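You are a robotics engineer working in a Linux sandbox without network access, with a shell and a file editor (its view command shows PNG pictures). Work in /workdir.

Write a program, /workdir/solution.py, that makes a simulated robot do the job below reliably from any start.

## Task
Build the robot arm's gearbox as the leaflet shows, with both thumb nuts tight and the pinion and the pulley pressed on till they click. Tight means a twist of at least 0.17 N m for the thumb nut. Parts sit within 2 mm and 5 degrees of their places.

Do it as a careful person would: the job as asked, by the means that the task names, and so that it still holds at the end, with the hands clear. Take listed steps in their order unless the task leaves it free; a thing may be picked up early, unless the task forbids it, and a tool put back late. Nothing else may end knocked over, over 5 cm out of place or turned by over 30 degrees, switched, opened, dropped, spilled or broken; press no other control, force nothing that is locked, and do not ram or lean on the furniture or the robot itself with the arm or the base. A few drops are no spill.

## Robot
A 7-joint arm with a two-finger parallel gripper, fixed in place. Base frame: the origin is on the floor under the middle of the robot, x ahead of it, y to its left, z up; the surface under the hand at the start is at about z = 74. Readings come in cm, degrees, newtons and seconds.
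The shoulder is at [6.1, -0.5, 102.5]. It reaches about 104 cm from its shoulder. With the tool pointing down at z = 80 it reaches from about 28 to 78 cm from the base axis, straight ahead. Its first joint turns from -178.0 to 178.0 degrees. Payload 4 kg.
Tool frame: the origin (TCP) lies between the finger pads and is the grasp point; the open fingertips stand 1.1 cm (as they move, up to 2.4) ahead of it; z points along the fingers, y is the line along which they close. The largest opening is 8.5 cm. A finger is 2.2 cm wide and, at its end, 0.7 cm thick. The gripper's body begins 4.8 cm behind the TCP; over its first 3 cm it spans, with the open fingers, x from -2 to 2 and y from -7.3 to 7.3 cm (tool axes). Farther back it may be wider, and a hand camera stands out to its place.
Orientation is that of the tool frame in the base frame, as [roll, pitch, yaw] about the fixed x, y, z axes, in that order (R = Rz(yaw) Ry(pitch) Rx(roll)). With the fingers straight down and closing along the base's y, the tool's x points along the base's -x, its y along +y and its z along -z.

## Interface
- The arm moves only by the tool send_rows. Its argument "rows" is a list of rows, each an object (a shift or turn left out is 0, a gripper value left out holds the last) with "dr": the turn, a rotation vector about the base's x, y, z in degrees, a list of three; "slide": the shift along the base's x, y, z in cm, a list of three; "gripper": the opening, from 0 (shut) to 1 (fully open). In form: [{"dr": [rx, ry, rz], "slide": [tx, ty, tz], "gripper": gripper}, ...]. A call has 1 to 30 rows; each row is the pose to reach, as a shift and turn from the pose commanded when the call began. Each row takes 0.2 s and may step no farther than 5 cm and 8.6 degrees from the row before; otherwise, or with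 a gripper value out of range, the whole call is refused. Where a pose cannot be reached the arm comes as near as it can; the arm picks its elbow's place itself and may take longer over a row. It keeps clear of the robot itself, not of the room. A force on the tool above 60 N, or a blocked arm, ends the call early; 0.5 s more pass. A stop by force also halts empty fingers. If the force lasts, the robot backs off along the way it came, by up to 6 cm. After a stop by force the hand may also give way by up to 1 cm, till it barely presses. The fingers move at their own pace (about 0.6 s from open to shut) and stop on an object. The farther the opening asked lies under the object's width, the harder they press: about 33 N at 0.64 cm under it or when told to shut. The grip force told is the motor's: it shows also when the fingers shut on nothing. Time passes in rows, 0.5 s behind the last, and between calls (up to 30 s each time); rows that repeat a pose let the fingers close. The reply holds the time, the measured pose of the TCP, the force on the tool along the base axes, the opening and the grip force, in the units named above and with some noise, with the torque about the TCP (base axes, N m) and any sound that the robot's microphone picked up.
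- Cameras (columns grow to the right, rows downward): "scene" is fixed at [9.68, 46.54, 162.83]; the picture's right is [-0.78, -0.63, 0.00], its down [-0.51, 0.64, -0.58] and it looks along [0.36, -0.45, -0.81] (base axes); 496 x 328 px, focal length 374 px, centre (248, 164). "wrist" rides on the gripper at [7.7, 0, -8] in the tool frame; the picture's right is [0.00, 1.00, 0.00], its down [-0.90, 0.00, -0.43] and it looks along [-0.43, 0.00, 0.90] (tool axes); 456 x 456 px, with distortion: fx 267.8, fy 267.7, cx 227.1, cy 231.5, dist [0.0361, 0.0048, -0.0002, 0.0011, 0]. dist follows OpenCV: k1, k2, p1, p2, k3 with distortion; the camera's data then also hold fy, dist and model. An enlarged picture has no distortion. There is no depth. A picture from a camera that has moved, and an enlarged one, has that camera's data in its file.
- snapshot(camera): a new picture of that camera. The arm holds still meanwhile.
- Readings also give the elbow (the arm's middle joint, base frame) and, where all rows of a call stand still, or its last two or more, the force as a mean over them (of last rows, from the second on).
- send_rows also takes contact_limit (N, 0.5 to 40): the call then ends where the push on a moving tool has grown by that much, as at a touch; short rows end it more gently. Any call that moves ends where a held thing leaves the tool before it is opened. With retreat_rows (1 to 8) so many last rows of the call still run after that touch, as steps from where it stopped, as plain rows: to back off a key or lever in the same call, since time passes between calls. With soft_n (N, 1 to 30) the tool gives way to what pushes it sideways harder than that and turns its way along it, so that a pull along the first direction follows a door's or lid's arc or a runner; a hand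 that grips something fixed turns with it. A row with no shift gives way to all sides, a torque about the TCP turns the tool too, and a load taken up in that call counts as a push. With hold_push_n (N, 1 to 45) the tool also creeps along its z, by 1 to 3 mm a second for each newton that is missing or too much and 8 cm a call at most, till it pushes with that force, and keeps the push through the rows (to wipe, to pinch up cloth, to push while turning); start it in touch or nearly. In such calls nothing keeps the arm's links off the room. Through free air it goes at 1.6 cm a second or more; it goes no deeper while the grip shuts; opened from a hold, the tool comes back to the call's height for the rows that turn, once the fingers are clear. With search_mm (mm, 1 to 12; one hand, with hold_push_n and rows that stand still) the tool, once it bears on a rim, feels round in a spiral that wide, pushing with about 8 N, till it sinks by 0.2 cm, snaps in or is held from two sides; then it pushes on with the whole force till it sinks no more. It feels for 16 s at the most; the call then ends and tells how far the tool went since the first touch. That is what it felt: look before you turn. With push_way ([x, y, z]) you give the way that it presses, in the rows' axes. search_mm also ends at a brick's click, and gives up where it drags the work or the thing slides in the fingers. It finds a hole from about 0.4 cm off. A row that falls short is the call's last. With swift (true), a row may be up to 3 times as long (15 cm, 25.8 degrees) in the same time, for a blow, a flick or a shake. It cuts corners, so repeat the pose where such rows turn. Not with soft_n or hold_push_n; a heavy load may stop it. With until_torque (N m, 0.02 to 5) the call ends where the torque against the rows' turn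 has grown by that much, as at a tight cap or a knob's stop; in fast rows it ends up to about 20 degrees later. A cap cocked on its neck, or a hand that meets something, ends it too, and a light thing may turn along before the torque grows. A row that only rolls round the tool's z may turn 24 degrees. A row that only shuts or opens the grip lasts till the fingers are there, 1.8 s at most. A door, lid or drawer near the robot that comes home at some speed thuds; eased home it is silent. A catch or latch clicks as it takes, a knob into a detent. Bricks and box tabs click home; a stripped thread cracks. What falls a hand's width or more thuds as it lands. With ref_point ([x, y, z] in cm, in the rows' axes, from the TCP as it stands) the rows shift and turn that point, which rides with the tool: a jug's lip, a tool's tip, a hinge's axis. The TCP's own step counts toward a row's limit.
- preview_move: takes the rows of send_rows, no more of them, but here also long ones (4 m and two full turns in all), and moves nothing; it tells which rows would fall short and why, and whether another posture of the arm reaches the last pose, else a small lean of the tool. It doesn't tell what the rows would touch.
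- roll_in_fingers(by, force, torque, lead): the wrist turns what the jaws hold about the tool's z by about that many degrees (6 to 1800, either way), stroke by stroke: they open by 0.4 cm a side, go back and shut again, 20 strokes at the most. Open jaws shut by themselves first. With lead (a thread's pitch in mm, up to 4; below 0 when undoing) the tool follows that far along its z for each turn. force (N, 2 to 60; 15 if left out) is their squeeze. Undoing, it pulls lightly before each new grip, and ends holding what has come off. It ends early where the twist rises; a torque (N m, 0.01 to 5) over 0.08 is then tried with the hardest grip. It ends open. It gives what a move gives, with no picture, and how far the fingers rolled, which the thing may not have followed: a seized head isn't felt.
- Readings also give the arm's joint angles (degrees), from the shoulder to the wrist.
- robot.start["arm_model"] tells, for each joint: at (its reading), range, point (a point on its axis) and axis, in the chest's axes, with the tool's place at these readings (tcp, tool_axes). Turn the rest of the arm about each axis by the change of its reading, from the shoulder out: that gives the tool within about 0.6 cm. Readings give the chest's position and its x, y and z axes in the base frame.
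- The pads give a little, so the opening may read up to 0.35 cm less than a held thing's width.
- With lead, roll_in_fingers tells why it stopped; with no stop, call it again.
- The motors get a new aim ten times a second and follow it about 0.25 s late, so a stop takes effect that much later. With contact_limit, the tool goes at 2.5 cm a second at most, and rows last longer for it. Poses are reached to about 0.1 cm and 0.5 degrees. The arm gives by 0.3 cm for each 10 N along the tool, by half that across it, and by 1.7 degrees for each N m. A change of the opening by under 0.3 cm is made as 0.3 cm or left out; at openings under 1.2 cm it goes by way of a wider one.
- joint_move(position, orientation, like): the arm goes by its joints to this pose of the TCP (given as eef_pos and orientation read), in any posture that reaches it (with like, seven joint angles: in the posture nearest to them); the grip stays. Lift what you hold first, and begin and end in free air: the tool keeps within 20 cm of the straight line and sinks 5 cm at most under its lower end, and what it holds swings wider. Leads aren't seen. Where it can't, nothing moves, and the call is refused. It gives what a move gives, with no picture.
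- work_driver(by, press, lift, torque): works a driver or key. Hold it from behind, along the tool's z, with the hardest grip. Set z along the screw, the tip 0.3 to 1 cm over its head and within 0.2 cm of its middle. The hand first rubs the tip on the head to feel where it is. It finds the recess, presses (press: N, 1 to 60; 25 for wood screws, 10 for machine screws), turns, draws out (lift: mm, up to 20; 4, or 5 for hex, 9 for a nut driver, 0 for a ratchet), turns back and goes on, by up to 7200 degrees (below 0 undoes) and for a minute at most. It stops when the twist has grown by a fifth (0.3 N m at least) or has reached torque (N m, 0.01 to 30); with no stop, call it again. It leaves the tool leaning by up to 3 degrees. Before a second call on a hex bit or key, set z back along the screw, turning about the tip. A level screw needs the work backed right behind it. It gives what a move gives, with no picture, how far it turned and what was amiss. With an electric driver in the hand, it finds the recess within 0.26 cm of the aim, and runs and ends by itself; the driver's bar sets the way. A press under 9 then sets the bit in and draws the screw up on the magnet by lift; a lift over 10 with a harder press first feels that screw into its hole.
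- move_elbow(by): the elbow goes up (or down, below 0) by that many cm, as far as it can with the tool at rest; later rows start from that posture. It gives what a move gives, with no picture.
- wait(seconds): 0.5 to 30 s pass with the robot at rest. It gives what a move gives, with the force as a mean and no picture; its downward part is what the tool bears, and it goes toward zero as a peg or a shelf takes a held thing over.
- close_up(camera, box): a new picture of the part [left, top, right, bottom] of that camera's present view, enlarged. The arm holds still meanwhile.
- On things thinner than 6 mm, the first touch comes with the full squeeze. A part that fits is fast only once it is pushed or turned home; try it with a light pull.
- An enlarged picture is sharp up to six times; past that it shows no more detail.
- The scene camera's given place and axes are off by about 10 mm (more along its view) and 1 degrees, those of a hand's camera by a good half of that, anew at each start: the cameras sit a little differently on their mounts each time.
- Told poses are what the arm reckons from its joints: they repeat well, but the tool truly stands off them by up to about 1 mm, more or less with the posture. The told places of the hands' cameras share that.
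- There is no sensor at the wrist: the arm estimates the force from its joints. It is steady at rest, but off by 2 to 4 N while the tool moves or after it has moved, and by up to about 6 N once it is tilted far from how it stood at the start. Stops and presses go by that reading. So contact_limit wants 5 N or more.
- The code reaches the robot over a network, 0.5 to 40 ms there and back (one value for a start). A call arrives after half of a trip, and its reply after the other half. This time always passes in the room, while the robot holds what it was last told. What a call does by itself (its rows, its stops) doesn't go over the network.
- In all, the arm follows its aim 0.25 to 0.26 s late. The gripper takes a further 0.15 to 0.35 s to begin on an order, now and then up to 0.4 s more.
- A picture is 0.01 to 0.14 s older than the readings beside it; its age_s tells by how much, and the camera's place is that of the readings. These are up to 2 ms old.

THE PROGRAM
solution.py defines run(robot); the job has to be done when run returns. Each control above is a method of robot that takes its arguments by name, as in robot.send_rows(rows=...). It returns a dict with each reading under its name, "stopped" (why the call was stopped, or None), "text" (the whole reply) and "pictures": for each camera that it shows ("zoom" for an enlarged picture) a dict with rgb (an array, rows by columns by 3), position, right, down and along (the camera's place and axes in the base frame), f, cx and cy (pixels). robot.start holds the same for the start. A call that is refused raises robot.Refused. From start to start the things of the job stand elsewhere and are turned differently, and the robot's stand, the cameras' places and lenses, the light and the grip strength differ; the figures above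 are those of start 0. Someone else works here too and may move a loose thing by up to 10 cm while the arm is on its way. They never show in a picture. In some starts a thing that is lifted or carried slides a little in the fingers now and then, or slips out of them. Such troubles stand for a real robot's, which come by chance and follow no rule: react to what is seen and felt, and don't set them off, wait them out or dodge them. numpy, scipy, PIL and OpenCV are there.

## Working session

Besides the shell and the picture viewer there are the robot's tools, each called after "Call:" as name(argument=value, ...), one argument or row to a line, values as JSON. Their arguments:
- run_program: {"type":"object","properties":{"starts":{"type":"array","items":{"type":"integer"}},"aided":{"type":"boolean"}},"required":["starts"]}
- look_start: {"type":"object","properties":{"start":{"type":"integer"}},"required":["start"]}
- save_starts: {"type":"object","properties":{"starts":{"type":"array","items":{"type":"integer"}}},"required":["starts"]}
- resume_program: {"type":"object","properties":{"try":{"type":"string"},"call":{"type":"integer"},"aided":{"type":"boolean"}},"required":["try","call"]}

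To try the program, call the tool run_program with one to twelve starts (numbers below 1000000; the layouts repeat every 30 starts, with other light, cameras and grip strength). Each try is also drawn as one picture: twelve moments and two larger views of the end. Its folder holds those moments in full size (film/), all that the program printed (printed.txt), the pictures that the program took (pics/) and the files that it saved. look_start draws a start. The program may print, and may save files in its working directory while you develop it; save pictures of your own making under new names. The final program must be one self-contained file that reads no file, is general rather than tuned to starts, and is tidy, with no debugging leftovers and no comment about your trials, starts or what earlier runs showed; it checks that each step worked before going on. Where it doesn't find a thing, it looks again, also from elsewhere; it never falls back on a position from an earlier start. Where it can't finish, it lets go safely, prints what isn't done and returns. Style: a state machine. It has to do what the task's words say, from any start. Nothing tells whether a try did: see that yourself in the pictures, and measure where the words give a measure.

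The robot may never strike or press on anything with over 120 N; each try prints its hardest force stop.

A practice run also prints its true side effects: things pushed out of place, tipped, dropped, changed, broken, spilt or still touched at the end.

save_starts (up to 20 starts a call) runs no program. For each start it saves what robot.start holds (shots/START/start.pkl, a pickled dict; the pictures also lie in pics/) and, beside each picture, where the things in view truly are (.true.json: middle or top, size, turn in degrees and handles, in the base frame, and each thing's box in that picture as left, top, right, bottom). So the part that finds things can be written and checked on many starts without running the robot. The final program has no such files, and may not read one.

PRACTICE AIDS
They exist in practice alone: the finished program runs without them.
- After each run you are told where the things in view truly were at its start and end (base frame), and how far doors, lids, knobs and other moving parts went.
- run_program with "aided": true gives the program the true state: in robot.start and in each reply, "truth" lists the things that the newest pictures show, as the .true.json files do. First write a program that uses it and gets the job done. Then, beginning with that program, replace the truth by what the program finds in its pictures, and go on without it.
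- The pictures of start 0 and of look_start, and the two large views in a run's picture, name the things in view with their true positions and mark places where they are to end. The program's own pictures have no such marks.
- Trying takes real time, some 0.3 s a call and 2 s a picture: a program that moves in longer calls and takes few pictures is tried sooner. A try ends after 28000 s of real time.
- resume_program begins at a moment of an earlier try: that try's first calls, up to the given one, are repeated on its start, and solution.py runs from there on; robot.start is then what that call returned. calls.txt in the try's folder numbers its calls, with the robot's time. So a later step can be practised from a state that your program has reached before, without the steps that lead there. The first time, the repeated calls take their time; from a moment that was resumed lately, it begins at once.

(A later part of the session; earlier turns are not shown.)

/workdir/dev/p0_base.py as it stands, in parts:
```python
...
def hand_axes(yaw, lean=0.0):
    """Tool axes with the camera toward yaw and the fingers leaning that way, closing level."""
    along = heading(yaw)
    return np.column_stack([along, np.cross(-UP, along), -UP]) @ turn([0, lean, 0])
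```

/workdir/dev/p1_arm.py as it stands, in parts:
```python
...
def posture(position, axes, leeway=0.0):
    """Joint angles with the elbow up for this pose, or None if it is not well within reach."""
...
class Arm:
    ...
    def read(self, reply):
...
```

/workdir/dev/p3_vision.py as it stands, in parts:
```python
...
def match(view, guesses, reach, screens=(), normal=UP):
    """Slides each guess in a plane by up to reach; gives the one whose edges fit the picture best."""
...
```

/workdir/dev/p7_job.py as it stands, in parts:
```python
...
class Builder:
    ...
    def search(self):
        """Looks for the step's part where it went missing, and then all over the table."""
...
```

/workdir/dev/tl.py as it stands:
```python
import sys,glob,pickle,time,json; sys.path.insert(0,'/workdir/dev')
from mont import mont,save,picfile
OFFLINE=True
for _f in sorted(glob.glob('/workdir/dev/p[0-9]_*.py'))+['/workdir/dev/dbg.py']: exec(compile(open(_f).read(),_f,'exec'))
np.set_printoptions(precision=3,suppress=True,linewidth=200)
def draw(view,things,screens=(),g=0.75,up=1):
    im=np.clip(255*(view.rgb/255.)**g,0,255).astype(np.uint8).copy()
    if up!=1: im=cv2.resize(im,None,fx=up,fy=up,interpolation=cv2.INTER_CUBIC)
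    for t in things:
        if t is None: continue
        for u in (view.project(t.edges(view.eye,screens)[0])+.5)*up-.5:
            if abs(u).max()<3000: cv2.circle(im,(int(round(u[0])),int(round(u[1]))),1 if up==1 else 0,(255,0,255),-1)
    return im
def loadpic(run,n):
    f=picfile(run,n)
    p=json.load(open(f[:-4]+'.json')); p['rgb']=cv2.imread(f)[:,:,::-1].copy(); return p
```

Call:
run_program(
  starts=[21,27,12,9],
  aided=true,
)

```text
start 21: the program ran to its end; ended at 251 s after 194 calls; force stops 0; side effects: none; picture: runs/043_start21/film.png
truly, at the start (base frame, cm): gearbox frame middle [57.5, 3.0, 80.0], turned -90.0 degrees; steel axle middle [49.6, -16.5, 77.3], turned -107.0 degrees; steel axle middle [48.3, -20.7, 77.3], turned -107.0 degrees; steel axle middle [47.0, -24.9, 77.3], turned -107.0 degrees; double gear middle [47.1, -5.3, 75.1], turned -86.0 degrees; double gear middle [49.7, 33.4, 75.1], turned 125.0 degrees; output gear middle [36.1, 26.6, 76.0], turned 43.0 degrees; short spacer middle [67.1, -16.0, 74.6], turned 45.0 degrees; short spacer middle [65.8, -20.9, 74.6], turned 120.0 degrees; long spacer middle [71.0, -6.8, 75.2], turned 149.0 degrees; pillar middle [65.4, -5.0, 75.8], turned -23.0 degrees; pillar middle [73.1, -23.4, 75.8], turned -162.0 degrees; gearbox bridge middle [69.4, 10.1, 74.5], turned 84.0 degrees; ball bearing middle [81.1, 32.9, 74.5], turned -82.0 degrees; motor pinion middle [74.4, 26.9, 74.7], turned -127.0 degrees; thumb nut middle [74.4, -28.0, 74.7], turned -25.0 degrees
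truly, at the end (base frame, cm): gearbox frame middle [57.5, 3.0, 80.0], turned -90.0 degrees; steel axle middle [49.6, -16.5, 77.3], turned -107.0 degrees; steel axle middle [48.3, -20.7, 77.3], turned -107.0 degrees; steel axle middle [47.0, -24.9, 77.3], turned -107.0 degrees; double gear middle [47.1, -5.3, 75.1], turned -86.0 degrees; double gear middle [49.7, 33.4, 75.1], turned 125.0 degrees; output gear middle [36.7, 25.7, 76.0], turned 37.0 degrees; short spacer middle [67.1, -16.0, 74.6], turned 45.0 degrees; short spacer middle [65.8, -20.9, 74.6], turned 120.0 degrees; long spacer middle [71.0, -6.8, 75.2], turned 149.0 degrees; pillar middle [65.4, -5.0, 75.8], turned -23.0 degrees; pillar middle [73.1, -23.4, 75.8], turned -162.0 degrees; gearbox bridge middle [69.4, 10.1, 74.5], turned 84.0 degrees; motor pinion middle [64.6, 26.1, 74.7], turned -121.0 degrees; thumb nut middle [74.4, -28.0, 74.7], turned -25.0 degrees; thumb nut middle [62.6, -16.6, 74.7], turned -113.0 degrees
bearing: the fingers missed the bearing
bearing: the fingers missed the bearing
bearing: the fingers missed the bearing
bearing: the fingers missed the bearing
bearing: the fingers could not get round the bearing
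Not done: pinion, axle 1, axle 2, axle 3, gear on axle 1, spacer on axle 2, spacer on axle 3, gear on axle 2, spacer on axle 1, output gear, pillar 1, pillar 2, bridge, thumb nut 1, thumb nut 2, bearing, pulley

start 27: the program ran to its end; ended at 227 s after 157 calls; force stops 0; side effects: none; picture: runs/043_start27/film.png
truly, at the start (base frame, cm): gearbox frame middle [57.5, 3.0, 80.0], turned -90.0 degrees; steel axle middle [52.6, -13.5, 77.3], turned -89.0 degrees; steel axle middle [52.7, -17.9, 77.3], turned -89.0 degrees; steel axle middle [52.7, -22.3, 77.3], turned -89.0 degrees; double gear middle [46.5, 7.6, 75.1], turned -99.0 degrees; double gear middle [53.7, 30.5, 75.1], turned -91.0 degrees; output gear middle [82.5, 29.3, 76.0], turned 153.0 degrees; short spacer middle [67.3, -13.2, 74.6], turned 55.0 degrees; short spacer middle [64.1, -24.0, 74.6], turned 40.0 degrees; long spacer middle [47.8, -2.6, 75.2], turned -166.0 degrees; pillar middle [72.5, -22.9, 75.8], turned -107.0 degrees; pillar middle [68.6, -1.8, 75.8], turned -14.0 degrees; gearbox bridge middle [75.1, -2.5, 74.5], turned 87.0 degrees; ball bearing middle [71.5, 19.1, 74.5], turned 35.0 degrees; motor pinion middle [40.4, 13.8, 74.7], turned 80.0 degrees; thumb nut middle [59.3, -26.7, 74.7], turned 31.0 degrees
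truly, at the end (base frame, cm): gearbox frame middle [57.5, 3.0, 80.0], turned -90.0 degrees; steel axle middle [52.6, -13.5, 77.3], turned -89.0 degrees; steel axle middle [52.7, -17.9, 77.3], turned -89.0 degrees; steel axle middle [52.7, -22.3, 77.3], turned -89.0 degrees; double gear middle [46.5, 7.6, 75.1], turned -99.0 degrees; double gear middle [53.7, 30.5, 75.1], turned -91.0 degrees; output gear middle [55.2, 41.2, 76.0], turned -178.0 degrees; short spacer middle [67.3, -13.2, 74.6], turned 55.0 degrees; short spacer middle [64.1, -24.0, 74.6], turned 40.0 degrees; long spacer middle [47.8, -2.6, 75.2], turned -166.0 degrees; pillar middle [72.5, -22.9, 75.8], turned -107.0 degrees; pillar middle [68.6, -1.8, 75.8], turned -14.0 degrees; gearbox bridge middle [75.1, -2.5, 74.5], turned 87.0 degrees; ball bearing middle [64.6, 26.1, 74.5], turned 37.0 degrees; motor pinion middle [39.9, 15.1, 74.7], turned 96.0 degrees; thumb nut middle [59.3, -26.7, 74.7], turned 31.0 degrees
bearing: the bearing is not where it was
Not done: pinion, axle 1, axle 2, axle 3, gear on axle 1, spacer on axle 2, spacer on axle 3, gear on axle 2, spacer on axle 1, output gear, pillar 1, pillar 2, bridge, thumb nut 1, thumb nut 2, bearing, pulley

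start 12: the program ran to its end; ended at 243 s after 180 calls; force stops 0; side effects: none; picture: runs/043_start12/film.png
truly, at the start (base frame, cm): gearbox frame middle [55.1, 5.2, 80.0], turned 176.0 degrees; steel axle middle [49.3, -11.1, 77.3], turned -76.0 degrees; steel axle middle [50.4, -15.4, 77.3], turned -76.0 degrees; steel axle middle [51.5, -19.7, 77.3], turned -76.0 degrees; double gear middle [49.1, 37.1, 75.1], turned -49.0 degrees; double gear middle [49.4, 15.4, 75.1], turned -1.0 degrees; output gear middle [73.1, 6.5, 76.0], turned -165.0 degrees; short spacer middle [42.3, -20.1, 74.6], turned -153.0 degrees; short spacer middle [64.4, -13.4, 74.6], turned -72.0 degrees; long spacer middle [64.8, -3.4, 75.2], turned 170.0 degrees; pillar middle [70.9, -3.3, 75.8], turned 108.0 degrees; pillar middle [65.0, -23.3, 75.8], turned 54.0 degrees; gearbox bridge middle [69.1, 18.0, 74.5], turned 0.0 degrees; ball bearing middle [76.6, 32.9, 74.5], turned 3.0 degrees; motor pinion middle [55.3, 23.4, 74.7], turned -36.0 degrees; thumb nut middle [64.0, -18.4, 74.7], turned -136.0 degrees
truly, at the end (base frame, cm): gearbox frame middle [55.1, 5.2, 80.0], turned 176.0 degrees; steel axle middle [49.3, -11.1, 77.3], turned -76.0 degrees; steel axle middle [50.4, -15.4, 77.3], turned -76.0 degrees; steel axle middle [51.5, -19.7, 77.3], turned -76.0 degrees; double gear middle [49.1, 37.1, 75.1], turned -49.0 degrees; double gear middle [49.4, 15.4, 75.1], turned -1.0 degrees; output gear middle [57.7, -7.2, 76.0], turned -180.0 degrees; short spacer middle [42.3, -20.1, 74.6], turned -153.0 degrees; short spacer middle [64.4, -13.4, 74.6], turned -72.0 degrees; long spacer middle [64.8, -3.4, 75.2], turned 170.0 degrees;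 pillar middle [70.9, -3.3, 75.8], turned 108.0 degrees; pillar middle [65.0, -23.3, 75.8], turned 54.0 degrees; gearbox bridge middle [69.1, 18.0, 74.5], turned 0.0 degrees; ball bearing middle [57.9, 37.7, 74.5], turned -20.0 degrees; motor pinion middle [54.8, 25.9, 74.7], turned -9.0 degrees; thumb nut middle [64.0, -18.4, 74.7], turned -136.0 degrees
bearing: the fingers missed the bearing
bearing: the fingers missed the bearing
Not done: pinion, axle 1, axle 2, axle 3, gear on axle 1, spacer on axle 2, spacer on axle 3, gear on axle 2, spacer on axle 1, output gear, pillar 1, pillar 2, bridge, thumb nut 1, thumb nut 2, bearing, pulley

start 9: the program ran to its end; ended at 177 s after 127 calls; force stops 0; side effects: none; picture: runs/043_start9/film.png
truly, at the start (base frame, cm): gearbox frame middle [52.5, 13.0, 80.0], turned -90.0 degrees; steel axle middle [49.2, -6.2, 77.3], turned -94.0 degrees; steel axle middle [48.9, -10.6, 77.3], turned -94.0 degrees; steel axle middle [48.6, -15.0, 77.3], turned -94.0 degrees; double gear middle [51.3, 32.5, 75.1], turned 86.0 degrees; double gear middle [39.3, 11.2, 75.1], turned 119.0 degrees; output gear middle [63.4, 46.2, 76.0], turned -144.0 degrees; short spacer middle [37.3, -9.5, 74.6], turned 145.0 degrees; short spacer middle [44.7, 4.8, 74.6], turned 74.0 degrees; long spacer middle [60.6, -0.2, 75.2], turned 166.0 degrees; pillar middle [66.1, -1.1, 75.8], turned 20.0 degrees; pillar middle [73.4, 6.8, 75.8], turned -1.0 degrees; gearbox bridge middle [64.2, 14.5, 74.5], turned -92.0 degrees; ball bearing middle [66.5, 39.0, 74.5], turned -4.0 degrees; motor pinion middle [47.8, 41.3, 74.7], turned -39.0 degrees; thumb nut middle [77.9, -11.8, 74.7], turned 168.0 degrees
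truly, at the end (base frame, cm): gearbox frame middle [52.5, 13.0, 80.0], turned -90.0 degrees; steel axle middle [49.2, -6.2, 77.3], turned -94.0 degrees; steel axle middle [48.9, -10.6, 77.3], turned -94.0 degrees; steel axle middle [48.6, -15.0, 77.3], turned -94.0 degrees; double gear middle [51.3, 32.5, 75.1], turned 86.0 degrees; double gear middle [39.3, 11.2, 75.1], turned 119.0 degrees; output gear middle [38.0, 41.1, 76.0], turned -136.0 degrees; short spacer middle [37.3, -9.5, 74.6], turned 145.0 degrees; short spacer middle [44.7, 4.8, 74.6], turned 74.0 degrees; long spacer middle [60.6, -0.2, 75.2], turned 166.0 degrees; pillar middle [66.1, -1.1, 75.8], turned 20.0 degrees; pillar middle [73.4, 6.8, 75.8], turned -1.0 degrees; gearbox bridge middle [64.2, 14.5, 74.5], turned -92.0 degrees; ball bearing middle [45.5, 50.5, 74.5], turned -3.0 degrees; motor pinion middle [49.9, 42.5, 74.7], turned -28.0 degrees; thumb nut middle [77.9, -11.8, 74.7], turned 168.0 degrees
Not done: pinion, axle 1, axle 2, axle 3, gear on axle 1, spacer on axle 2, spacer on axle 3, gear on axle 2, spacer on axle 1, output gear, pillar 1, pillar 2, bridge, thumb nut 1, thumb nut 2, bearing, pulley
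```

```bash
cd /workdir/runs; for s in 21 12 27; do echo == $s; sed -n '/STOCK/,$p' 043_start$s/log.txt | cut -c1-260 | head -60; done
```

```text
== 21
[66] STOCK [('leaflet', [81.2, 6.9]), ('frame', [57.5, 3.1]), ('bridge', [69.4, 10.1]), ('rack', [48.4, -20.7]), ('axle', [49.7, -16.5]), ('axle', [48.4, -20.7]), ('axle', [47.1, -24.9]), ('short spacer', [67.1, -16.0]), ('thumb nut', [62.7, -16.6]), ('pillar'
[66] -- fetch bearing
[69] look [-0.04  0.02  0.09] 0.90 1.13 lean 28.00
[69] -- pick bearing
[70] grasp Grasp(cost=np.float64(-0.32754830508859656), station=(array([80.49, 33.01, 77.14]), np.float64(349.9709269303234), 28), width=3.47, opening=4.87) laying (np.float64(28.0), np.float64(0.18666666666666668)) [ 34.3  72.   14.   36.6   6.7  51.  -45.9]
[72] TROUBLE the fingers missed the bearing None T [([81.2, 31.8, 74.5], 0)]
[72] -- recover bearing
[74] -- search bearing
[77] identify [83.36 48.11 75.  ] [('pillar', 0.13), ('bearing', 0.11)]
[78] identify [81.03 31.13 75.  ] [('bearing', 0.93), ('pillar', 0.31)]
[79] identify [60.11 59.92 75.  ] [('output gear', 0.37), ('long spacer', 0.26)]
[80] identify [56.98 51.97 75.  ] [('pillar', 0.27), ('bearing', 0.23)]
[86] fallen bearing [81.12 31.11 74.49] [(0, np.float64(-0.0), 0.92), (89, np.float64(-0.0), 0.16), (0, np.float64(-0.0), 0.79)]
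[86] exam [81.1  31.09 74.49] 0.37 0.92 T [([81.1, 31.1, 74.5], 0)]
[86] -- fetch bearing
[89] look [-0.04 -0.01  0.04] 0.90 1.12 lean 28.00
[89] -- pick bearing
[90] grasp Grasp(cost=np.float64(-0.2913557190166225), station=(array([80.53, 31.29, 77.09]), np.float64(337.9299104534862), 28), width=3.47, opening=4.87) laying (np.float64(28.0), np.float64(0.19112371349089027)) [ 35.5  75.7  21.6  28.7   2.   60.  -55.9]
[92] TROUBLE the fingers missed the bearing None T [([81.7, 31.1, 74.5], 0)]
[92] -- recover bearing
[94] -- search bearing
[97] identify [83.48 49.17 75.  ] [('pillar', 0.21), ('bearing', 0.09)]
[98] identify [81.37 30.56 75.  ] [('bearing', 0.93), ('pillar', 0.51)]
[99] identify [57.   51.98 75.  ] [('pillar', 0.28), ('bearing', 0.22)]
[105] fallen bearing [81.49 30.5  74.48] [(0, np.float64(-0.0), 0.95), (90, np.float64(0.0), 0.15), (0, np.float64(-0.0), 0.82)]
[105] exam [81.45 30.47 74.5 ] 0.32 0.95 T [([81.5, 30.5, 74.5], 0)]
[105] -- fetch bearing
[107] ELBOW [ 41.2  70.2  31.4  40.7  -2.4  51.  -54. ]
[108]       [ 40.1  69.8  27.7  40.4   1.8  51.1 -55.7] [ 0.02 -0.    0.08] None
[109] look [-0.03 -0.01  0.02] 0.86 1.08 lean 34.00
[109] -- pick bearing
[110] grasp Grasp(cost=np.float64(-0.16661118977070566), station=(array([80.67, 30.8 , 77.06]), np.float64(335.9980826908773), 34), width=3.47, opening=4.87) laying (np.float64(34.0), np.float64(0.23049963093754214)) [ 40.4  74.3  29.1  37.5   1.4  51.8 -60.8]
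[112] TROUBLE the fingers missed the bearing None T [([82.6, 30.2, 74.5], 0)]
[112] -- recover bearing
[114] -- search bearing
[117] identify [83.48 49.51 75.  ] [('pillar', 0.21), ('bearing', 0.09)]
[118] identify [82.74 30.94 75.  ] [('bearing', 0.94), ('pillar', 0.52)]
[119] identify [56.98 51.98 75.  ] [('pillar', 0.28), ('bearing', 0.23)]
[125] fallen bearing [82.9  30.88 74.48] [(0, np.float64(0.1), 0.9), (90, np.float64(-0.0), 0.16), (7, np.float64(-0.2), 0.68)]
[125] exam [82.86 30.85 74.56] 0.40 0.90 T [([82.9, 30.8, 74.5], 0)]
[125] -- fetch bearing
[127] ELBOW [ 42.3  78.7  41.8  24.7  -4.5  63.2 -67.8]
[128]       [ 38.1  77.2  16.8  23.9  22.2  64.1 -74.3] [0.01 0.04 0.03] None
[129] look [-0.02 -0.   -0.02] 0.86 1.08 lean 39.90
[129] -- pick bearing
[130] grasp Grasp(cost=np.float64(0.5745268418385787), station=(array([81.9 , 31.4 , 77.02]), np.float64(329.623559272717), 40), width=3.47, opening=4.87) laying (np.float64(40.5), np.float64(0.2714246109079659)) [ 38.3  80.1  17.4  24.7  22.3  61.2 -76.4]
[132] TROUBLE the fingers missed the bearing None T [([89.7, 32.0, 74.5], 0)]
[132] -- recover bearing
[134] -- search bearing
[137] identify [89.72 32.15 75.  ] [('bearing', 0.96), ('pillar', 0.4)]
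[138] identify [57.01 51.97 75.  ] [('pillar', 0.28), ('bearing', 0.22)]
[144] fallen bearing [89.77 32.09 74.51] [(0, np.float64(-0.1), 0.94), (90, np.float64(0.0), 0.07), (1, np.float64(-0.1), 0.83)]
[144] exam [89.73 32.07 74.46] 0.44 0.94 T [([89.7, 32.0, 74.5], 0)]
[144] -- fetch bearing
[144] -- shove bearing
[144] TROUBLE the fingers could not get round the bearing None T [([89.7, 32.0, 74.5], 0)]
[144] -- recover bearing
[146] GAVEUP bearing T [([89.7, 32.0, 74.5], 0)]
[146] -- fetch pulley
[149] look [-0.05 -0.08  0.03] 0.69 0.99 lean 0.00
== 12
[65] STOCK [('leaflet', [81.6, 8.2]), ('frame', [55.0, 5.2]), ('bridge', [69.1, 18.0]), ('rack', [50.3, -15.3]), ('axle', [51.4, -19.6]), ('axle', [50.3, -15.3]), ('axle', [49.3, -11.1]), ('pillar', [70.8, -3.3]), ('thumb nut', [58.2, -32.3]), ('thumb nut', [6
[65] -- fetch bearing
[68] look [-0.01  0.04  0.04] 0.89 1.12 lean 16.10
[68] -- pick bearing
[69] grasp Grasp(cost=np.float64(-0.6702627278068306), station=(array([76.28, 32.79, 77.01]), np.float64(22.115531859487007), 16), width=3.47, opening=4.87) laying (np.float64(16.0), np.float64(0.10666666666666667)) [25.4 68.6  0.9 39.8 -0.3 55.5 -2.7]
[71] TROUBLE the fingers missed the bearing stopped in row 1: the held thing left the tool; the commanded pose is now the measured one T [([78.4, 30.8, 74.5], 0)]
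[71] -- recover bearing
[73] -- search bearing
[76] identify [78.44 30.5  75.  ] [('bearing', 1.1), ('thumb nut', 0.54)]
[77] identify [56.98 56.79 75.  ] [('pillar', 0.33), ('bearing', 0.23)]
[82] ELBOW [ -2.8  70.7 -35.9  32.2  -1.   70.7  75.8]
[83]       [  1.2  68.1 -16.3  33.  -20.7  71.7  81.9] [-0.    0.03  0.  ] None
[84] fallen bearing [78.49 30.41 74.43] [(0, np.float64(-0.0), 1.03), (89, np.float64(-0.0), 0.2), (0, np.float64(-0.0), 0.91)]
[84] exam [78.51 30.44 74.49] 0.21 1.03 T [([78.6, 30.5, 74.5], 0)]
[84] -- fetch bearing
[86] ELBOW [ 41.5  63.5  35.   55.9 -25.4  41.7 -15.6]
[87]       [ 35.4  61.3  18.8  55.6  -4.3  39.6 -27. ] [-0.01 -0.01 -0.02] None
[88] look [ 0.03 -0.03  0.01] 0.91 1.13 lean 28.10
[88] -- pick bearing
[89] grasp Grasp(cost=np.float64(-0.3617720254497081), station=(array([77.97, 30.42, 77.07]), np.float64(-0.692702358137717), 28), width=3.47, opening=4.87) laying (np.float64(28.0), np.float64(0.18917106136540773)) [ 35.4  64.3  18.8  56.4  -4.8  36.2 -28.1]
[91] TROUBLE the fingers missed the bearing None T [([80.9, 38.1, 74.5], 0)]
[91] -- recover bearing
[93] -- search bearing
[96] identify [80.78 38.04 75.  ] [('bearing', 1.07), ('thumb nut', 0.56)]
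[97] identify [56.99 56.83 75.  ] [('pillar', 0.32), ('bearing', 0.23)]
[103] fallen bearing [80.85 38.01 74.49] [(0, np.float64(-0.2), 0.97), (89, np.float64(-0.0), 0.18), (1, np.float64(-0.2), 0.85)]
[103] exam [80.91 38.03 74.32] 0.42 0.97 T [([80.9, 38.1, 74.5], 0)]
[103] -- fetch bearing
[106] look [-0.01 -0.03  0.17] 0.89 1.11 lean 28.10
[106] -- pick bearing
[107] grasp Grasp(cost=np.float64(-0.42966403097965333), station=(array([80.38, 37.77, 77.05]), np.float64(23.83201255556656), 28), width=3.47, opening=4.87) laying (np.float64(27.5), np.float64(0.18936722213044202)) [29.4 69.9  6.3 41.3 -5.8 41.1 -1.2]
[110] grip 3.44 [-0.96  0.02  2.95] 0.88
[111] -- aim bearing
[111] -- set_down bearing
[113] load [-0.96  0.02  2.95] 0.88 firm [-0.  0.  0.] 0.85 sunk [-0.  0.  0.] 0.85
[116] laid [57.89 37.67 74.51] -0.00 0.31 lean 28.00 [ 0.01  0.04 -0.  ] False [ 11.4  55.2 -24.4  87.2  -6.3  22.6  58.6]
[118] -- fetch bearing
[120] look [-0.03  0.    0.02] 0.85 1.06 lean 0.00
[120] -- pick bearing
[121] grasp Grasp(cost=np.float64(-1.4915257894546115), station=(array([57.85, 37.67, 76.83]), np.float64(393.5062840521892), 0), width=3.47, opening=4.87) laying (np.float64(0.0), np.float64(0.0)) [39.6 59.6  9.  58.7 -8.9 62.3  2.6]
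[124] grip 3.44 [-0.05  0.03  2.81] 0.86
[125] -- aim bearing
[125] NO SABOTAGE
[126] RECOVERED bearing 3 T [([57.9, 37.7, 77.6], 0)]
[128] load [-0.05  0.03  2.81] 0.86 firm [ 0. -0.  0.] 0.85 sunk [ 0. -0.  0.] 0.85
[131] laid [57.91 37.68 74.5 ] -0.00 0.15 lean 0.00 [0.03 0.06 0.  ] True [39.2 60.6  8.  58.8 -8.1 60.9  4.9]
[133] -- fetch pulley
[135] look [0.03 0.01 0.02] 0.75 1.08 lean 0.00
[135] -- pick pulley
[136] grasp Grasp(cost=np.float64(-1.4844585666635763), station=(array([61.57, 26.31, 76.59]), np.float64(30.035392033021882), 0), width=3.36, opening=4.76) laying (np.float64(0.0), np.float64(0.0)) [29.6 55.9  9.1 66.4 -8.6 58.3 10.1]
[139] grip 3.31 [0.   0.03 2.59] 0.69
[140] -- aim pulley
[140] NO SABOTAGE
[141] RECOVERED pulley 0 T []
[143] load [0.   0.03 2.59] 0.69 firm [ 0. -0.  0.] 0.73 sunk [ 0. -0.  0.] 0.73
[146] laid [62.68 30.05 74.7 ] -0.01 0.27 lean 0.00 [ 0.07  0.01 -0.01] False [31.8 60.9  9.2 58.7 -9.  61.   5.1]
[148] -- fetch output gear
[151] look [0.03 0.01 0.02] 0.39 0.98 lean -0.20
[151] -- pick output gear
[152] grasp Grasp(cost=np.float64(-1.49552582433658), station=(array([72.97,  6.51, 77.75]), np.float64(6.902209242034513), 0), width=1.64, opening=3.04) laying (np.float64(0.0), np.float64(0.0)) [  9.8  62.8  13.1  45.5 -12.1  72.7   6.6]
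== 27
[65] STOCK [('leaflet', [81.8, -0.7]), ('frame', [57.5, 3.1]), ('bridge', [75.1, -2.4]), ('rack', [52.7, -17.8]), ('axle', [52.8, -22.2]), ('axle', [52.7, -17.8]), ('axle', [52.6, -13.4]), ('short spacer', [67.3, -13.1]), ('thumb nut', [59.3, -26.7]), ('pillar
[65] -- fetch bearing
[68] look [ 0.2   0.81 -0.02] 0.15 0.19 lean 0.00
[68] TROUBLE the bearing is not where it was None T [([70.8, 24.9, 74.5], 0)]
[68] -- recover bearing
[69] -- search bearing
[72] identify [70.23 29.1  75.  ] [('bearing', 0.78), ('pillar', 0.57)]
[73] identify [57.03 51.89 75.  ] [('pillar', 0.32), ('bearing', 0.28)]
[80] fallen bearing [70.28 29.11 74.49] [(0, np.float64(0.0), 0.92), (90, np.float64(-0.0), 0.16), (24, np.float64(-0.2), 0.49)]
[80] exam [70.27 29.13 74.56] 0.31 0.92 T [([70.3, 29.1, 74.5], 0)]
[80] -- fetch bearing
[83] look [-0.02 -0.03 -0.04] 0.81 1.02 lean 0.10
[83] -- pick bearing
[84] grasp Grasp(cost=np.float64(-1.4970404244108302), station=(array([70.26, 29.1 , 76.83]), np.float64(23.51123192456055), 0), width=3.47, opening=4.87) laying (np.float64(0.0), np.float64(0.0037545974517714403)) [22.9 71.5 -5.7 31.5  5.4 77.1 -2.3]
[87] grip 3.43 [0.   0.01 2.82] 0.84
[88] -- aim bearing
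[88] NO SABOTAGE
[89] RECOVERED bearing 1 T [([70.3, 29.1, 77.5], 0)]
[91] load [0.   0.01 2.82] 0.84 firm [-0.  0. -0.] 0.83 sunk [-0.  0. -0.] 0.83
[94] laid [64.58 26.11 74.55] 0.05 0.09 lean 0.00 [0.02 0.07 0.05] False [21.3 61.  -6.1 58.2  5.8 61.1 -2.9]
[96] -- fetch pulley
[98] look [-0.03  0.04  0.06] 0.67 0.96 lean 0.00
[98] -- pick pulley
[99] grasp Grasp(cost=np.float64(-1.3306834010865365), station=(array([74.23, 12.5 , 76.61]), np.float64(61.190474179561775), 0), width=3.36, opening=4.76) laying (np.float64(0.0), np.float64(0.0)) [  7.2  69.1 -11.5  36.9  11.2  74.7  46.6]
[102] grip 3.37 [0.   0.01 2.62] 0.58
[103] -- aim pulley
[103] NO SABOTAGE
[104] RECOVERED pulley 0 T []
[106] load [0.   0.01 2.62] 0.58 firm [ 0. -0.  0.] 0.62 sunk [ 0. -0.  0.] 0.62
[109] laid [67.63 17.64 74.71] 0.00 0.22 lean 0.00 [0.01 0.   0.  ] False [14.1 61.  -4.1 58.4  4.2 60.7 -2.2]
[111] -- fetch output gear
[114] look [-0.06  0.03 -0.01] 0.43 1.06 lean 21.90
[114] -- pick output gear
[115] grasp Grasp(cost=np.float64(-0.5237296876643974), station=(array([82.1 , 29.23, 77.96]), np.float64(10.11225710557067), 22), width=1.64, opening=3.04) laying (np.float64(22.0), np.float64(0.14666666666666667)) [ 22.7  69.9   0.3  32.9   5.2  55.8 -14.4]
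[118] grip 1.63 [-1.09  0.02  3.89] 0.40
[119] -- aim output gear
[119] -- set_down output gear
[121] load [-1.09  0.02  3.89] 0.40 firm [ 0.   -0.    0.01] 0.40 sunk [ 0.   -0.    0.01] 0.40
[124] laid [55.18 41.2  76.04] 0.03 0.27 lean 21.50 [0.04 0.06 0.04] False [36.9 48.7 -4.9 90.1 10.6 19.7 -8.8]
[126] -- fetch output gear
[128] look [-0.11  0.02  0.03] 0.34 0.85 lean 0.10
[128] -- pick output gear
[129] grasp Grasp(cost=np.float64(-1.499783365606706), station=(array([55.08, 41.23, 77.75]), np.float64(40.02657351628968), 0), width=1.64, opening=3.04) laying (np.float64(0.0), np.float64(0.0)) [37.3 58.  -6.6 56.2  6.2 66.3 -3. ]
[132] grip 1.63 [0.01 0.03 3.76] 0.39
[133] -- aim output gear
[133] NO SABOTAGE
[134] RECOVERED output gear 1 T [([55.1, 41.2, 78.9], 0)]
[136] load [0.01 0.03 3.76] 0.39 firm [-0.  0.  0.] 0.37 sunk [-0.  0.  0.] 0.37
[139] laid [55.18 41.17 76.03] 0.01 0.46 lean 0.00 [0.06 0.03 0.01] True [37.1 60.1 -6.4 58.3  6.2 61.8 -3.5]
[141] -- fetch pinion
[143] look [-0.05  0.01  0.  ] 0.42 0.94 lean 0.00
[143] -- pick pinion
[144] grasp Grasp(cost=np.float64(-1.4583612391163325), station=(array([40.4, 13.8, 76.7]), np.float64(9.419781189209381), 0), width=2.27, opening=3.67) laying (np.float64(0.0), np.float64(0.0)) [ 21.3  33.4  -0.6 120.6   0.9  25.9 -13.1]
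[147] grip 2.28 [0.01 0.01 2.66] 0.46
[148] -- aim pinion
[148] NO SABOTAGE
[149] RECOVERED pinion 0 T [([40.4, 13.8, 77.7], 0)]
[151] load [0.01 0.01 2.66] 0.46 firm [ 0. -0. -0.] 0.45 sunk [ 0. -0. -0.] 0.45
[154] laid [39.94 15.03 74.67] -0.03 0.15 lean 0.00 [ 0.03 -0.02 -0.03] True [ 21.1  36.1  -3.7 120.8   5.8  23.   -5.1]
[156] -- withdraw 
```

```bash
cd /workdir/dev; cat > z5.py <<'EOF'
import glob,re,collections
tab=collections.defaultdict(lambda:[0,0,0,[]])
KINDS={'pinion':'pinion','axle':'axle','gear on':'double gear','spacer on axle 2':'short','spacer on axle 1':'short','spacer on axle 3':'long','output':'output','pillar':'pillar','bridge':'bridge','thumb':'nut','bearing':'bearing','pulley':'pulley'}
for f in sorted(glob.glob('/workdir/runs/*/log.txt')):
    run=f.split('/')[-2]
    if int(run[:3])<20: continue
    L=open(f).read().split('\n')
    for i,l in enumerate(L):
        m=re.match(r'\[\d+\] -- pick (.*)',l)
        if not m or ' look ' not in L[i-1]: continue
        kind=[v for k,v in KINDS.items() if m[1].startswith(k)][0]
        g=next((x for x in L[i+1:i+5] if ' grasp ' in x),None)
        if not g: continue
        q=re.search(r'\]\), (?:np.float64\()?([-\d.e]+)\)?, (-?\d+)\)',g)
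        if not q: continue
        lean=int(q[2]); j=L.index(g,i)
        nxt=next((x for x in L[j+1:j+4] if ' grip ' in x or 'TROUBLE' in x),'')
        e=tab[kind,lean]; e[0]+=1
        if 'TROUBLE' in nxt: e[1]+=1; e[3].append(run+g.split()[0])
        else:
            for x in L[j+2:]:
                if 'left the tool' in x: e[2]+=1; break
                if ' laid ' in x or '-- insert' in x or 'TROUBLE' in x: break
for k in sorted(tab): print(k,'n',tab[k][0],'missed',tab[k][1],'slipped',tab[k][2],tab[k][3][:6])
EOF
python z5.py; sed -n '/^def tip_reach/,/^def /p;/^def finger_shape/,/^def /p;/^def hand_body/,/^def /p' p*.py; grep -n '"bearing"' p2_shapes.py
```

```text
('axle', 0) n 210 missed 0 slipped 1 []
('axle', 16) n 5 missed 5 slipped 0 ['027_start39[159]', '027_start39[250]', '027_start39[268]', '027_start39[287]', '027_start39[305]']
('axle', 34) n 1 missed 1 slipped 0 ['027_start39[214]']
('bearing', -22) n 3 missed 1 slipped 1 ['030_start48[458]']
('bearing', -8) n 6 missed 1 slipped 2 ['027_start31[398]']
('bearing', 0) n 64 missed 0 slipped 4 []
('bearing', 8) n 4 missed 0 slipped 0 []
('bearing', 16) n 14 missed 2 slipped 1 ['027_start46[468]', '043_start12[69]']
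('bearing', 22) n 1 missed 0 slipped 0 []
('bearing', 28) n 5 missed 3 slipped 0 ['043_start12[89]', '043_start21[70]', '043_start21[90]']
('bearing', 34) n 3 missed 1 slipped 1 ['043_start21[110]']
('bearing', 40) n 3 missed 1 slipped 1 ['043_start21[130]']
('bridge', -16) n 6 missed 0 slipped 0 []
('bridge', 0) n 60 missed 0 slipped 3 []
('bridge', 34) n 2 missed 0 slipped 0 []
('double gear', 0) n 125 missed 3 slipped 3 ['025_start13[206]', '026_start18[156]', '036_start71[152]']
('double gear', 8) n 7 missed 0 slipped 0 []
('double gear', 16) n 7 missed 0 slipped 0 []
('double gear', 22) n 5 missed 0 slipped 0 []
('double gear', 28) n 2 missed 0 slipped 0 []
('double gear', 40) n 2 missed 0 slipped 0 []
('long', 0) n 76 missed 0 slipped 2 []
('long', 8) n 2 missed 0 slipped 0 []
('nut', -8) n 5 missed 0 slipped 0 []
('nut', 0) n 133 missed 0 slipped 6 []
('nut', 16) n 1 missed 0 slipped 0 []
('nut', 22) n 4 missed 0 slipped 0 []
('nut', 28) n 1 missed 0 slipped 0 []
('nut', 34) n 1 missed 0 slipped 0 []
('nut', 40) n 3 missed 0 slipped 1 []
('output', 0) n 56 missed 2 slipped 1 ['028_start37[300]', '036_start64[269]']
('output', 8) n 11 missed 1 slipped 0 ['036_start69[250]']
('output', 16) n 1 missed 0 slipped 0 []
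('output', 22) n 1 missed 0 slipped 0 []
('output', 28) n 1 missed 0 slipped 0 []
('output', 34) n 1 missed 0 slipped 0 []
('output', 40) n 1 missed 0 slipped 0 []
('pillar', -16) n 1 missed 0 slipped 0 []
('pillar', 0) n 133 missed 0 slipped 4 []
('pillar', 8) n 5 missed 0 slipped 0 []
('pillar', 16) n 1 missed 0 slipped 0 []
('pillar', 22) n 2 missed 0 slipped 0 []
('pillar', 28) n 2 missed 0 slipped 0 []
('pinion', 0) n 76 missed 1 slipped 1 ['027_start40[77]']
('pinion', 8) n 3 missed 0 slipped 0 []
('pinion', 16) n 4 missed 0 slipped 0 []
('pinion', 22) n 5 missed 0 slipped 0 []
('pinion', 28) n 2 missed 0 slipped 0 []
('pinion', 40) n 4 missed 0 slipped 0 []
('pulley', -16) n 5 missed 0 slipped 0 []
('pulley', 0) n 69 missed 0 slipped 2 []
('pulley', 22) n 2 missed 0 slipped 0 []
('pulley', 34) n 2 missed 0 slipped 0 []
('short', -22) n 2 missed 0 slipped 0 []
('short', -8) n 2 missed 0 slipped 0 []
('short', 0) n 150 missed 2 slipped 1 ['027_start49[230]', '041_start12[69]']
('short', 16) n 1 missed 0 slipped 0 []
('short', 34) n 4 missed 0 slipped 0 []
('short', 46) n 1 missed 0 slipped 0 []
def tip_reach(opening):
    """How far the fingertips stand ahead of the TCP."""
    return float(np.interp(opening, [0, 1.7, 2.6, 3.8, 5.1, 6.8, 8.5],
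                           [2.38, 2.42, 2.39, 2.29, 2.08, 1.66, 1.09]))


def posture(position, axes, leeway=0.0):
def finger_shape(opening):
    shape, tip = Shape(), tip_reach(opening)
    for side in (-1, 1):
        ys = sorted([side * (opening / 2 - 0.04), side * (opening / 2 + 1.4)])
        shape.slab((-1.25, ys[0], tip - 5.0), (1.25, ys[1], tip + 0.12))
    return shape


@lru_cache(64)
def hand_body(opening):
def hand_body(opening):
    """Boxes round the fingers, their links, the body, the cameras and the wrist, in tool axes."""
    shape, tip, half = Shape(), tip_reach(opening), opening / 2
    knuckle = 6.0 + 0.16 * opening
    for wide, inner, outer, back, front in (
            (1.1, half, half + 0.75, tip - 3.8, tip),
            (0.9, half + 0.75, half + 1.45, tip - 3.8, tip - 0.5),
            (1.4, half, half + 2.6, tip - 5.6, tip - 3.7),
            (2.0, max(half - 1, 1.0), (half + 2.6 + knuckle) / 2, -4.8, tip - 5.6),
            (2.0, 0.0, knuckle, -9.0, -4.8)):
        shape.slab((-wide, inner, back), (wide, outer, front)).slab((-wide, -outer, back), (wide, -inner, front))
    shape.slab((3.5, -2.4, -12.0), (11.0, 2.4, -6.6)).slab((-6.0, -2.0, -13.0), (-3.0, 2.0, -8.3))
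    shape.slab((-4.2, -4.4, -33.0), (4.2, 4.4, -7.8)).slab((3.5, -4.6, -17.0), (8.6, 4.6, -12.8))
    return Thing("hand", np.zeros(3), shape=shape)


# ---------------------------------------------------------------- pictures

class View:
    """A picture and its camera. mount holds the camera's shift and turn against its told place."""

    def __init__(self, picture, mount):
        self.rgb = np.ascontiguousarray(picture["rgb"], np.uint8)
        self.size = np.array(self.rgb.shape[1::-1])
        self.focal = np.array([picture["f"], picture.get("fy", picture["f"])], float)
        self.centre = np.array([picture["cx"], picture["cy"]], float)
        self.dist = np.array(picture.get("dist", np.zeros(5)), float)
        self.told_eye = np.array(picture["position"], float)
        self.told_axes = Rotation.from_matrix(
            np.column_stack([picture["right"], picture["down"], picture["along"]])).as_matrix()
        self.tone = cv2.GaussianBlur(np.log(self.rgb.astype(np.float32) + 20), (0, 0), 0.8)
        self.blind = np.zeros(self.rgb.shape[:2], bool)
        self.grains = {}
        self.remount(mount)

    def remount(self, mount):
        self.eye = self.told_eye + self.told_axes @ mount[:3]
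        self.axes = self.told_axes @ turn(mount[3:])

    def shrunk(self, factor):
        """The same view with fewer pixels."""
        view = copy.copy(self)
        view.size = np.round(self.size / factor).astype(int)
        view.rgb, view.tone = (cv2.resize(image, tuple(view.size), interpolation=cv2.INTER_AREA)
                               for image in (self.rgb, self.tone))
        share = view.size / self.size
        view.focal, view.centre, view.grains = self.focal * share, (self.centre + 0.5) * share - 0.5, {}
        return view

    def bend(self, flat):
        x, y = flat[..., 0], flat[..., 1]
        k1, k2, p1, p2, k3 = self.dist
        r2 = np.minimum(x * x + y * y, 3.0)
        gain = 1 + r2 * (k1 + r2 * (k2 + r2 * k3))
        return np.stack([x * gain + 2 * p1 * x * y + p2 * (r2 + 2 * x * x),
                         y * gain + p1 * (r2 + 2 * y * y) + 2 * p2 * x * y], -1)

    def project(self, points):
        local = (np.asarray(points, float) - self.eye) @ self.axes
        flat = local[..., :2] / np.maximum(local[..., 2:], 0.5)
        return (self.bend(flat) if self.dist.any() else flat) * self.focal + self.centre

    def rays(self, pixels):
        flat = seen = (np.asarray(pixels, float) - self.centre) / self.focal
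        for _ in range(6 if self.dist.any() else 0):
            flat = flat + seen - self.bend(flat)
        return unit(np.concatenate([flat, np.ones_like(flat[..., :1])], -1) @ self.axes.T)

    def meet(self, pixels, point, normal=UP):
        """Where the pixels' rays meet a plane."""
        rays = self.rays(pixels)
        return self.eye + rays * (((point - self.eye) @ normal) / (rays @ normal))[..., None]

    def shows(self, pixels, border=2):
        return ((pixels >= border) & (pixels < self.size - 1 - border)).all(-1)

    def clear(self, pixels, things=()):
        """Which pixels show the table's surroundings, and none of the things."""
        blind = self.blind | self.cover(things, 2) if things else self.blind
        column, row = np.moveaxis(np.clip(pixels, 0, self.size - 1).astype(int), -1, 0)
        return self.shows(pixels, 4) & ~blind[row, column]

    def scale(self, point):
        """Pixels per cm at a point."""
        return self.focal[0] / max((point - self.eye) @ self.axes[:, 2], 1.0)

    def sample(self, image, pixels):
        return cv2.remap(image, pixels.astype(np.float32), None, cv2.INTER_LINEAR,
                         borderMode=cv2.BORDER_REPLICATE)

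    def outline(self, points, tangents):
        """The pixels of edge points and the edges' directions there."""
        pixels = self.project(points)
        return pixels, unit(self.project(points + 1e-3 * tangents) - pixels + 1e-12)

    def cover(self, things, margin=0):
        """A mask of what the things cover, widened by some pixels."""
        mask = np.zeros(self.rgb.shape[:2], np.uint8)
        for thing in things:
            for points in thing.hulls():
                pixels = np.clip(self.project(points), -4000, 4000).round().astype(np.int32)
                cv2.fillConvexPoly(mask, cv2.convexHull(pixels), 1)
        return cv2.dilate(mask, disc(margin)) > 0

    def grain(self, shrink):
        if shrink not in self.grains:
            small = cv2.resize(self.tone, None, fx=1 / shrink, fy=1 / shrink, interpolation=cv2.INTER_AREA)
            self.grains[shrink] = edge_grain(small)
        return self.grains[shrink]


def disc(radius):
308:    "bearing": bearing_shape(),
316:SYMMETRIC = ("pinion", "axle", "short spacer", "long spacer", "pillar", "bearing")
```

```bash
cd /workdir/dev; sed -n '/^def posture/,/^class Arm/p' p1_arm.py; sed -n '/^def bearing_shape/,/^def /p' p2_shapes.py | head -20; sed -n '/^\[15[0-9]\]/p' ../runs/027_start39/log.txt | cut -c1-250; cat > z6.py <<'EOF'
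exec(open('/workdir/dev/tl.py').read())
for x in (78,80,81):
  for y in (-10,0,10,20):
    print(x,y,[lean for lean in range(0,62,4) if posture(np.array([x,y,76.5]),hand_axes(0,lean)) is not None])
EOF
timeout 100 python z6.py
```

```text
def posture(position, axes, leeway=0.0):
    """Joint angles with the elbow up for this pose, or None if it is not well within reach."""
    span = position - HAND_LENGTH * axes[:, 2] - SHOULDER
    length = np.linalg.norm(span)
    if not 26 - leeway < length < 72.3 + leeway or math.hypot(span[0], span[1]) < 16 - leeway:
        return None
    swing = bearing_of(span)
    rise = math.asin(span[2] / length) + math.acos(
        (UPPER_ARM ** 2 + length ** 2 - FOREARM ** 2) / (2 * UPPER_ARM * length))
    upper = math.cos(rise) * heading(swing) + math.sin(rise) * UP
    fore = unit(span - UPPER_ARM * upper)
    side = heading(swing + 90)
    wrist = np.column_stack([np.cross(side, fore), side, fore]).T @ axes
    joints = np.array([swing, 90 - math.degrees(rise), 0.0, math.degrees(math.acos(upper @ fore)),
                       -bearing_of(wrist[:, 2]), math.degrees(math.acos(np.clip(wrist[2, 2], -1, 1))),
                       wrap(180 - math.degrees(math.atan2(wrist[2, 1], -wrist[2, 0])))])
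    free = (abs(joints[4]) < 80 + 15 * leeway and 8 - 5 * leeway < joints[5] < 113 + 3 * leeway
            and abs(joints[6]) < 158 + 12 * leeway)
    return joints if free else None


def within_reach(point, yaw, lean, limit=99.0):
    """The station at this point, drawn toward the robot as far as its reach or the limit asks."""
    for out in np.arange(min(apart(point, SHOULDER), limit), 20.0, -0.5):
        place = at_height(SHOULDER + out * heading(azimuth(point)), point[2])
        if posture(place, hand_axes(yaw, lean)) is not None:
            return place, yaw, lean
    return np.asarray(point, float), yaw, lean


def arc(start, end, step=4.5):
    """The poses between two stations (position, yaw, lean), on a way round the robot's base."""
    first, last = (np.array([azimuth(point), apart(point, SHOULDER), point[2], yaw, lean])
                   for point, yaw, lean in (start, end))
    last[3] = last[0] + wrap(last[3] - last[0])
    change = last - first
    length = np.linalg.norm([math.radians(change[0]) * max(first[1], last[1]), change[1], change[2]])
    count = max(1, math.ceil(max(length, 0.6 * math.hypot(change[3], change[4])) / step))
    stations = first + change * np.linspace(0, 1, count + 1)[1:, None]
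    return [(at_height(SHOULDER + out * heading(around), z), hand_axes(yaw, lean))
            for around, out, z, yaw, lean in stations]


class Arm:
def bearing_shape():
    shape = Shape().drum(1.75, 0, 1.0, bevels=(0.06, 0.06)).bore(0.85, 0, 1.0, bevel=0.065)
    for z in (0.0, 1.0):
        shape.ring(1.49, z, weight=2.0).ring(1.11, z, weight=2.0)
    return shape


def pulley_shape():
[153] ELBOW [ 22.8  70.6 -50.   39.1  12.7  67.6  70.6]
[154]       [ 30.7  64.9 -16.   39.7 -22.1  68.9  83.6] [0.01 0.03 0.  ] None
[155] fallen axle [51.98 61.93 75.  ] [(0, np.float64(-0.0), 0.67), (90, np.float64(-0.0), 0.21), (11, np.float64(-0.8), 0.46)]
[155] exam [51.95 62.18 76.89] 0.00 0.67 T [([52.5, 15.2, 81.9], 0, [-2.1, -0.0, 7.9]), ([52.5, 11.8, 81.9], 0, [1.3, -0.0, 7.9]), ([50.6, 7.0, 80.6], 92, [6.1, -1.9, 6.6])]
[155] -- fetch axle 3
[158] look [ 0.72  0.71 -0.  ] 0.39 0.62 lean 15.90
[158] -- pick axle 3
[159] grasp Grasp(cost=np.float64(-0.6681252547363914), station=(array([52.51, 62.7 , 79.4 ]), np.float64(49.91857124268311), 16), width=0.8, opening=2.2) laying (np.float64(16.0), np.float64(0.10779382727453198)) [ 57.6  67.1  15.5  34.3 -15.1  63.8
78 -10 [4, 8, 12, 16, 20, 24, 28, 32]
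78 0 [0, 4, 8, 12, 16, 20, 24, 28, 32]
78 10 [4, 8, 12, 16, 20, 24, 28, 32]
78 20 [8, 12, 16, 20, 24, 28, 32, 36]
80 -10 [8, 12, 16, 20, 24, 28, 32, 36]
80 0 [4, 8, 12, 16, 20, 24, 28, 32]
80 10 [8, 12, 16, 20, 24, 28, 32, 36]
80 20 [12, 16, 20, 24, 28, 32, 36, 40]
81 -10 [8, 12, 16, 20, 24, 28, 32, 36]
81 0 [8, 12, 16, 20, 24, 28, 32]
81 10 [8, 12, 16, 20, 24, 28, 32, 36]
81 20 [12, 16, 20, 24, 28, 32, 36, 40]
```

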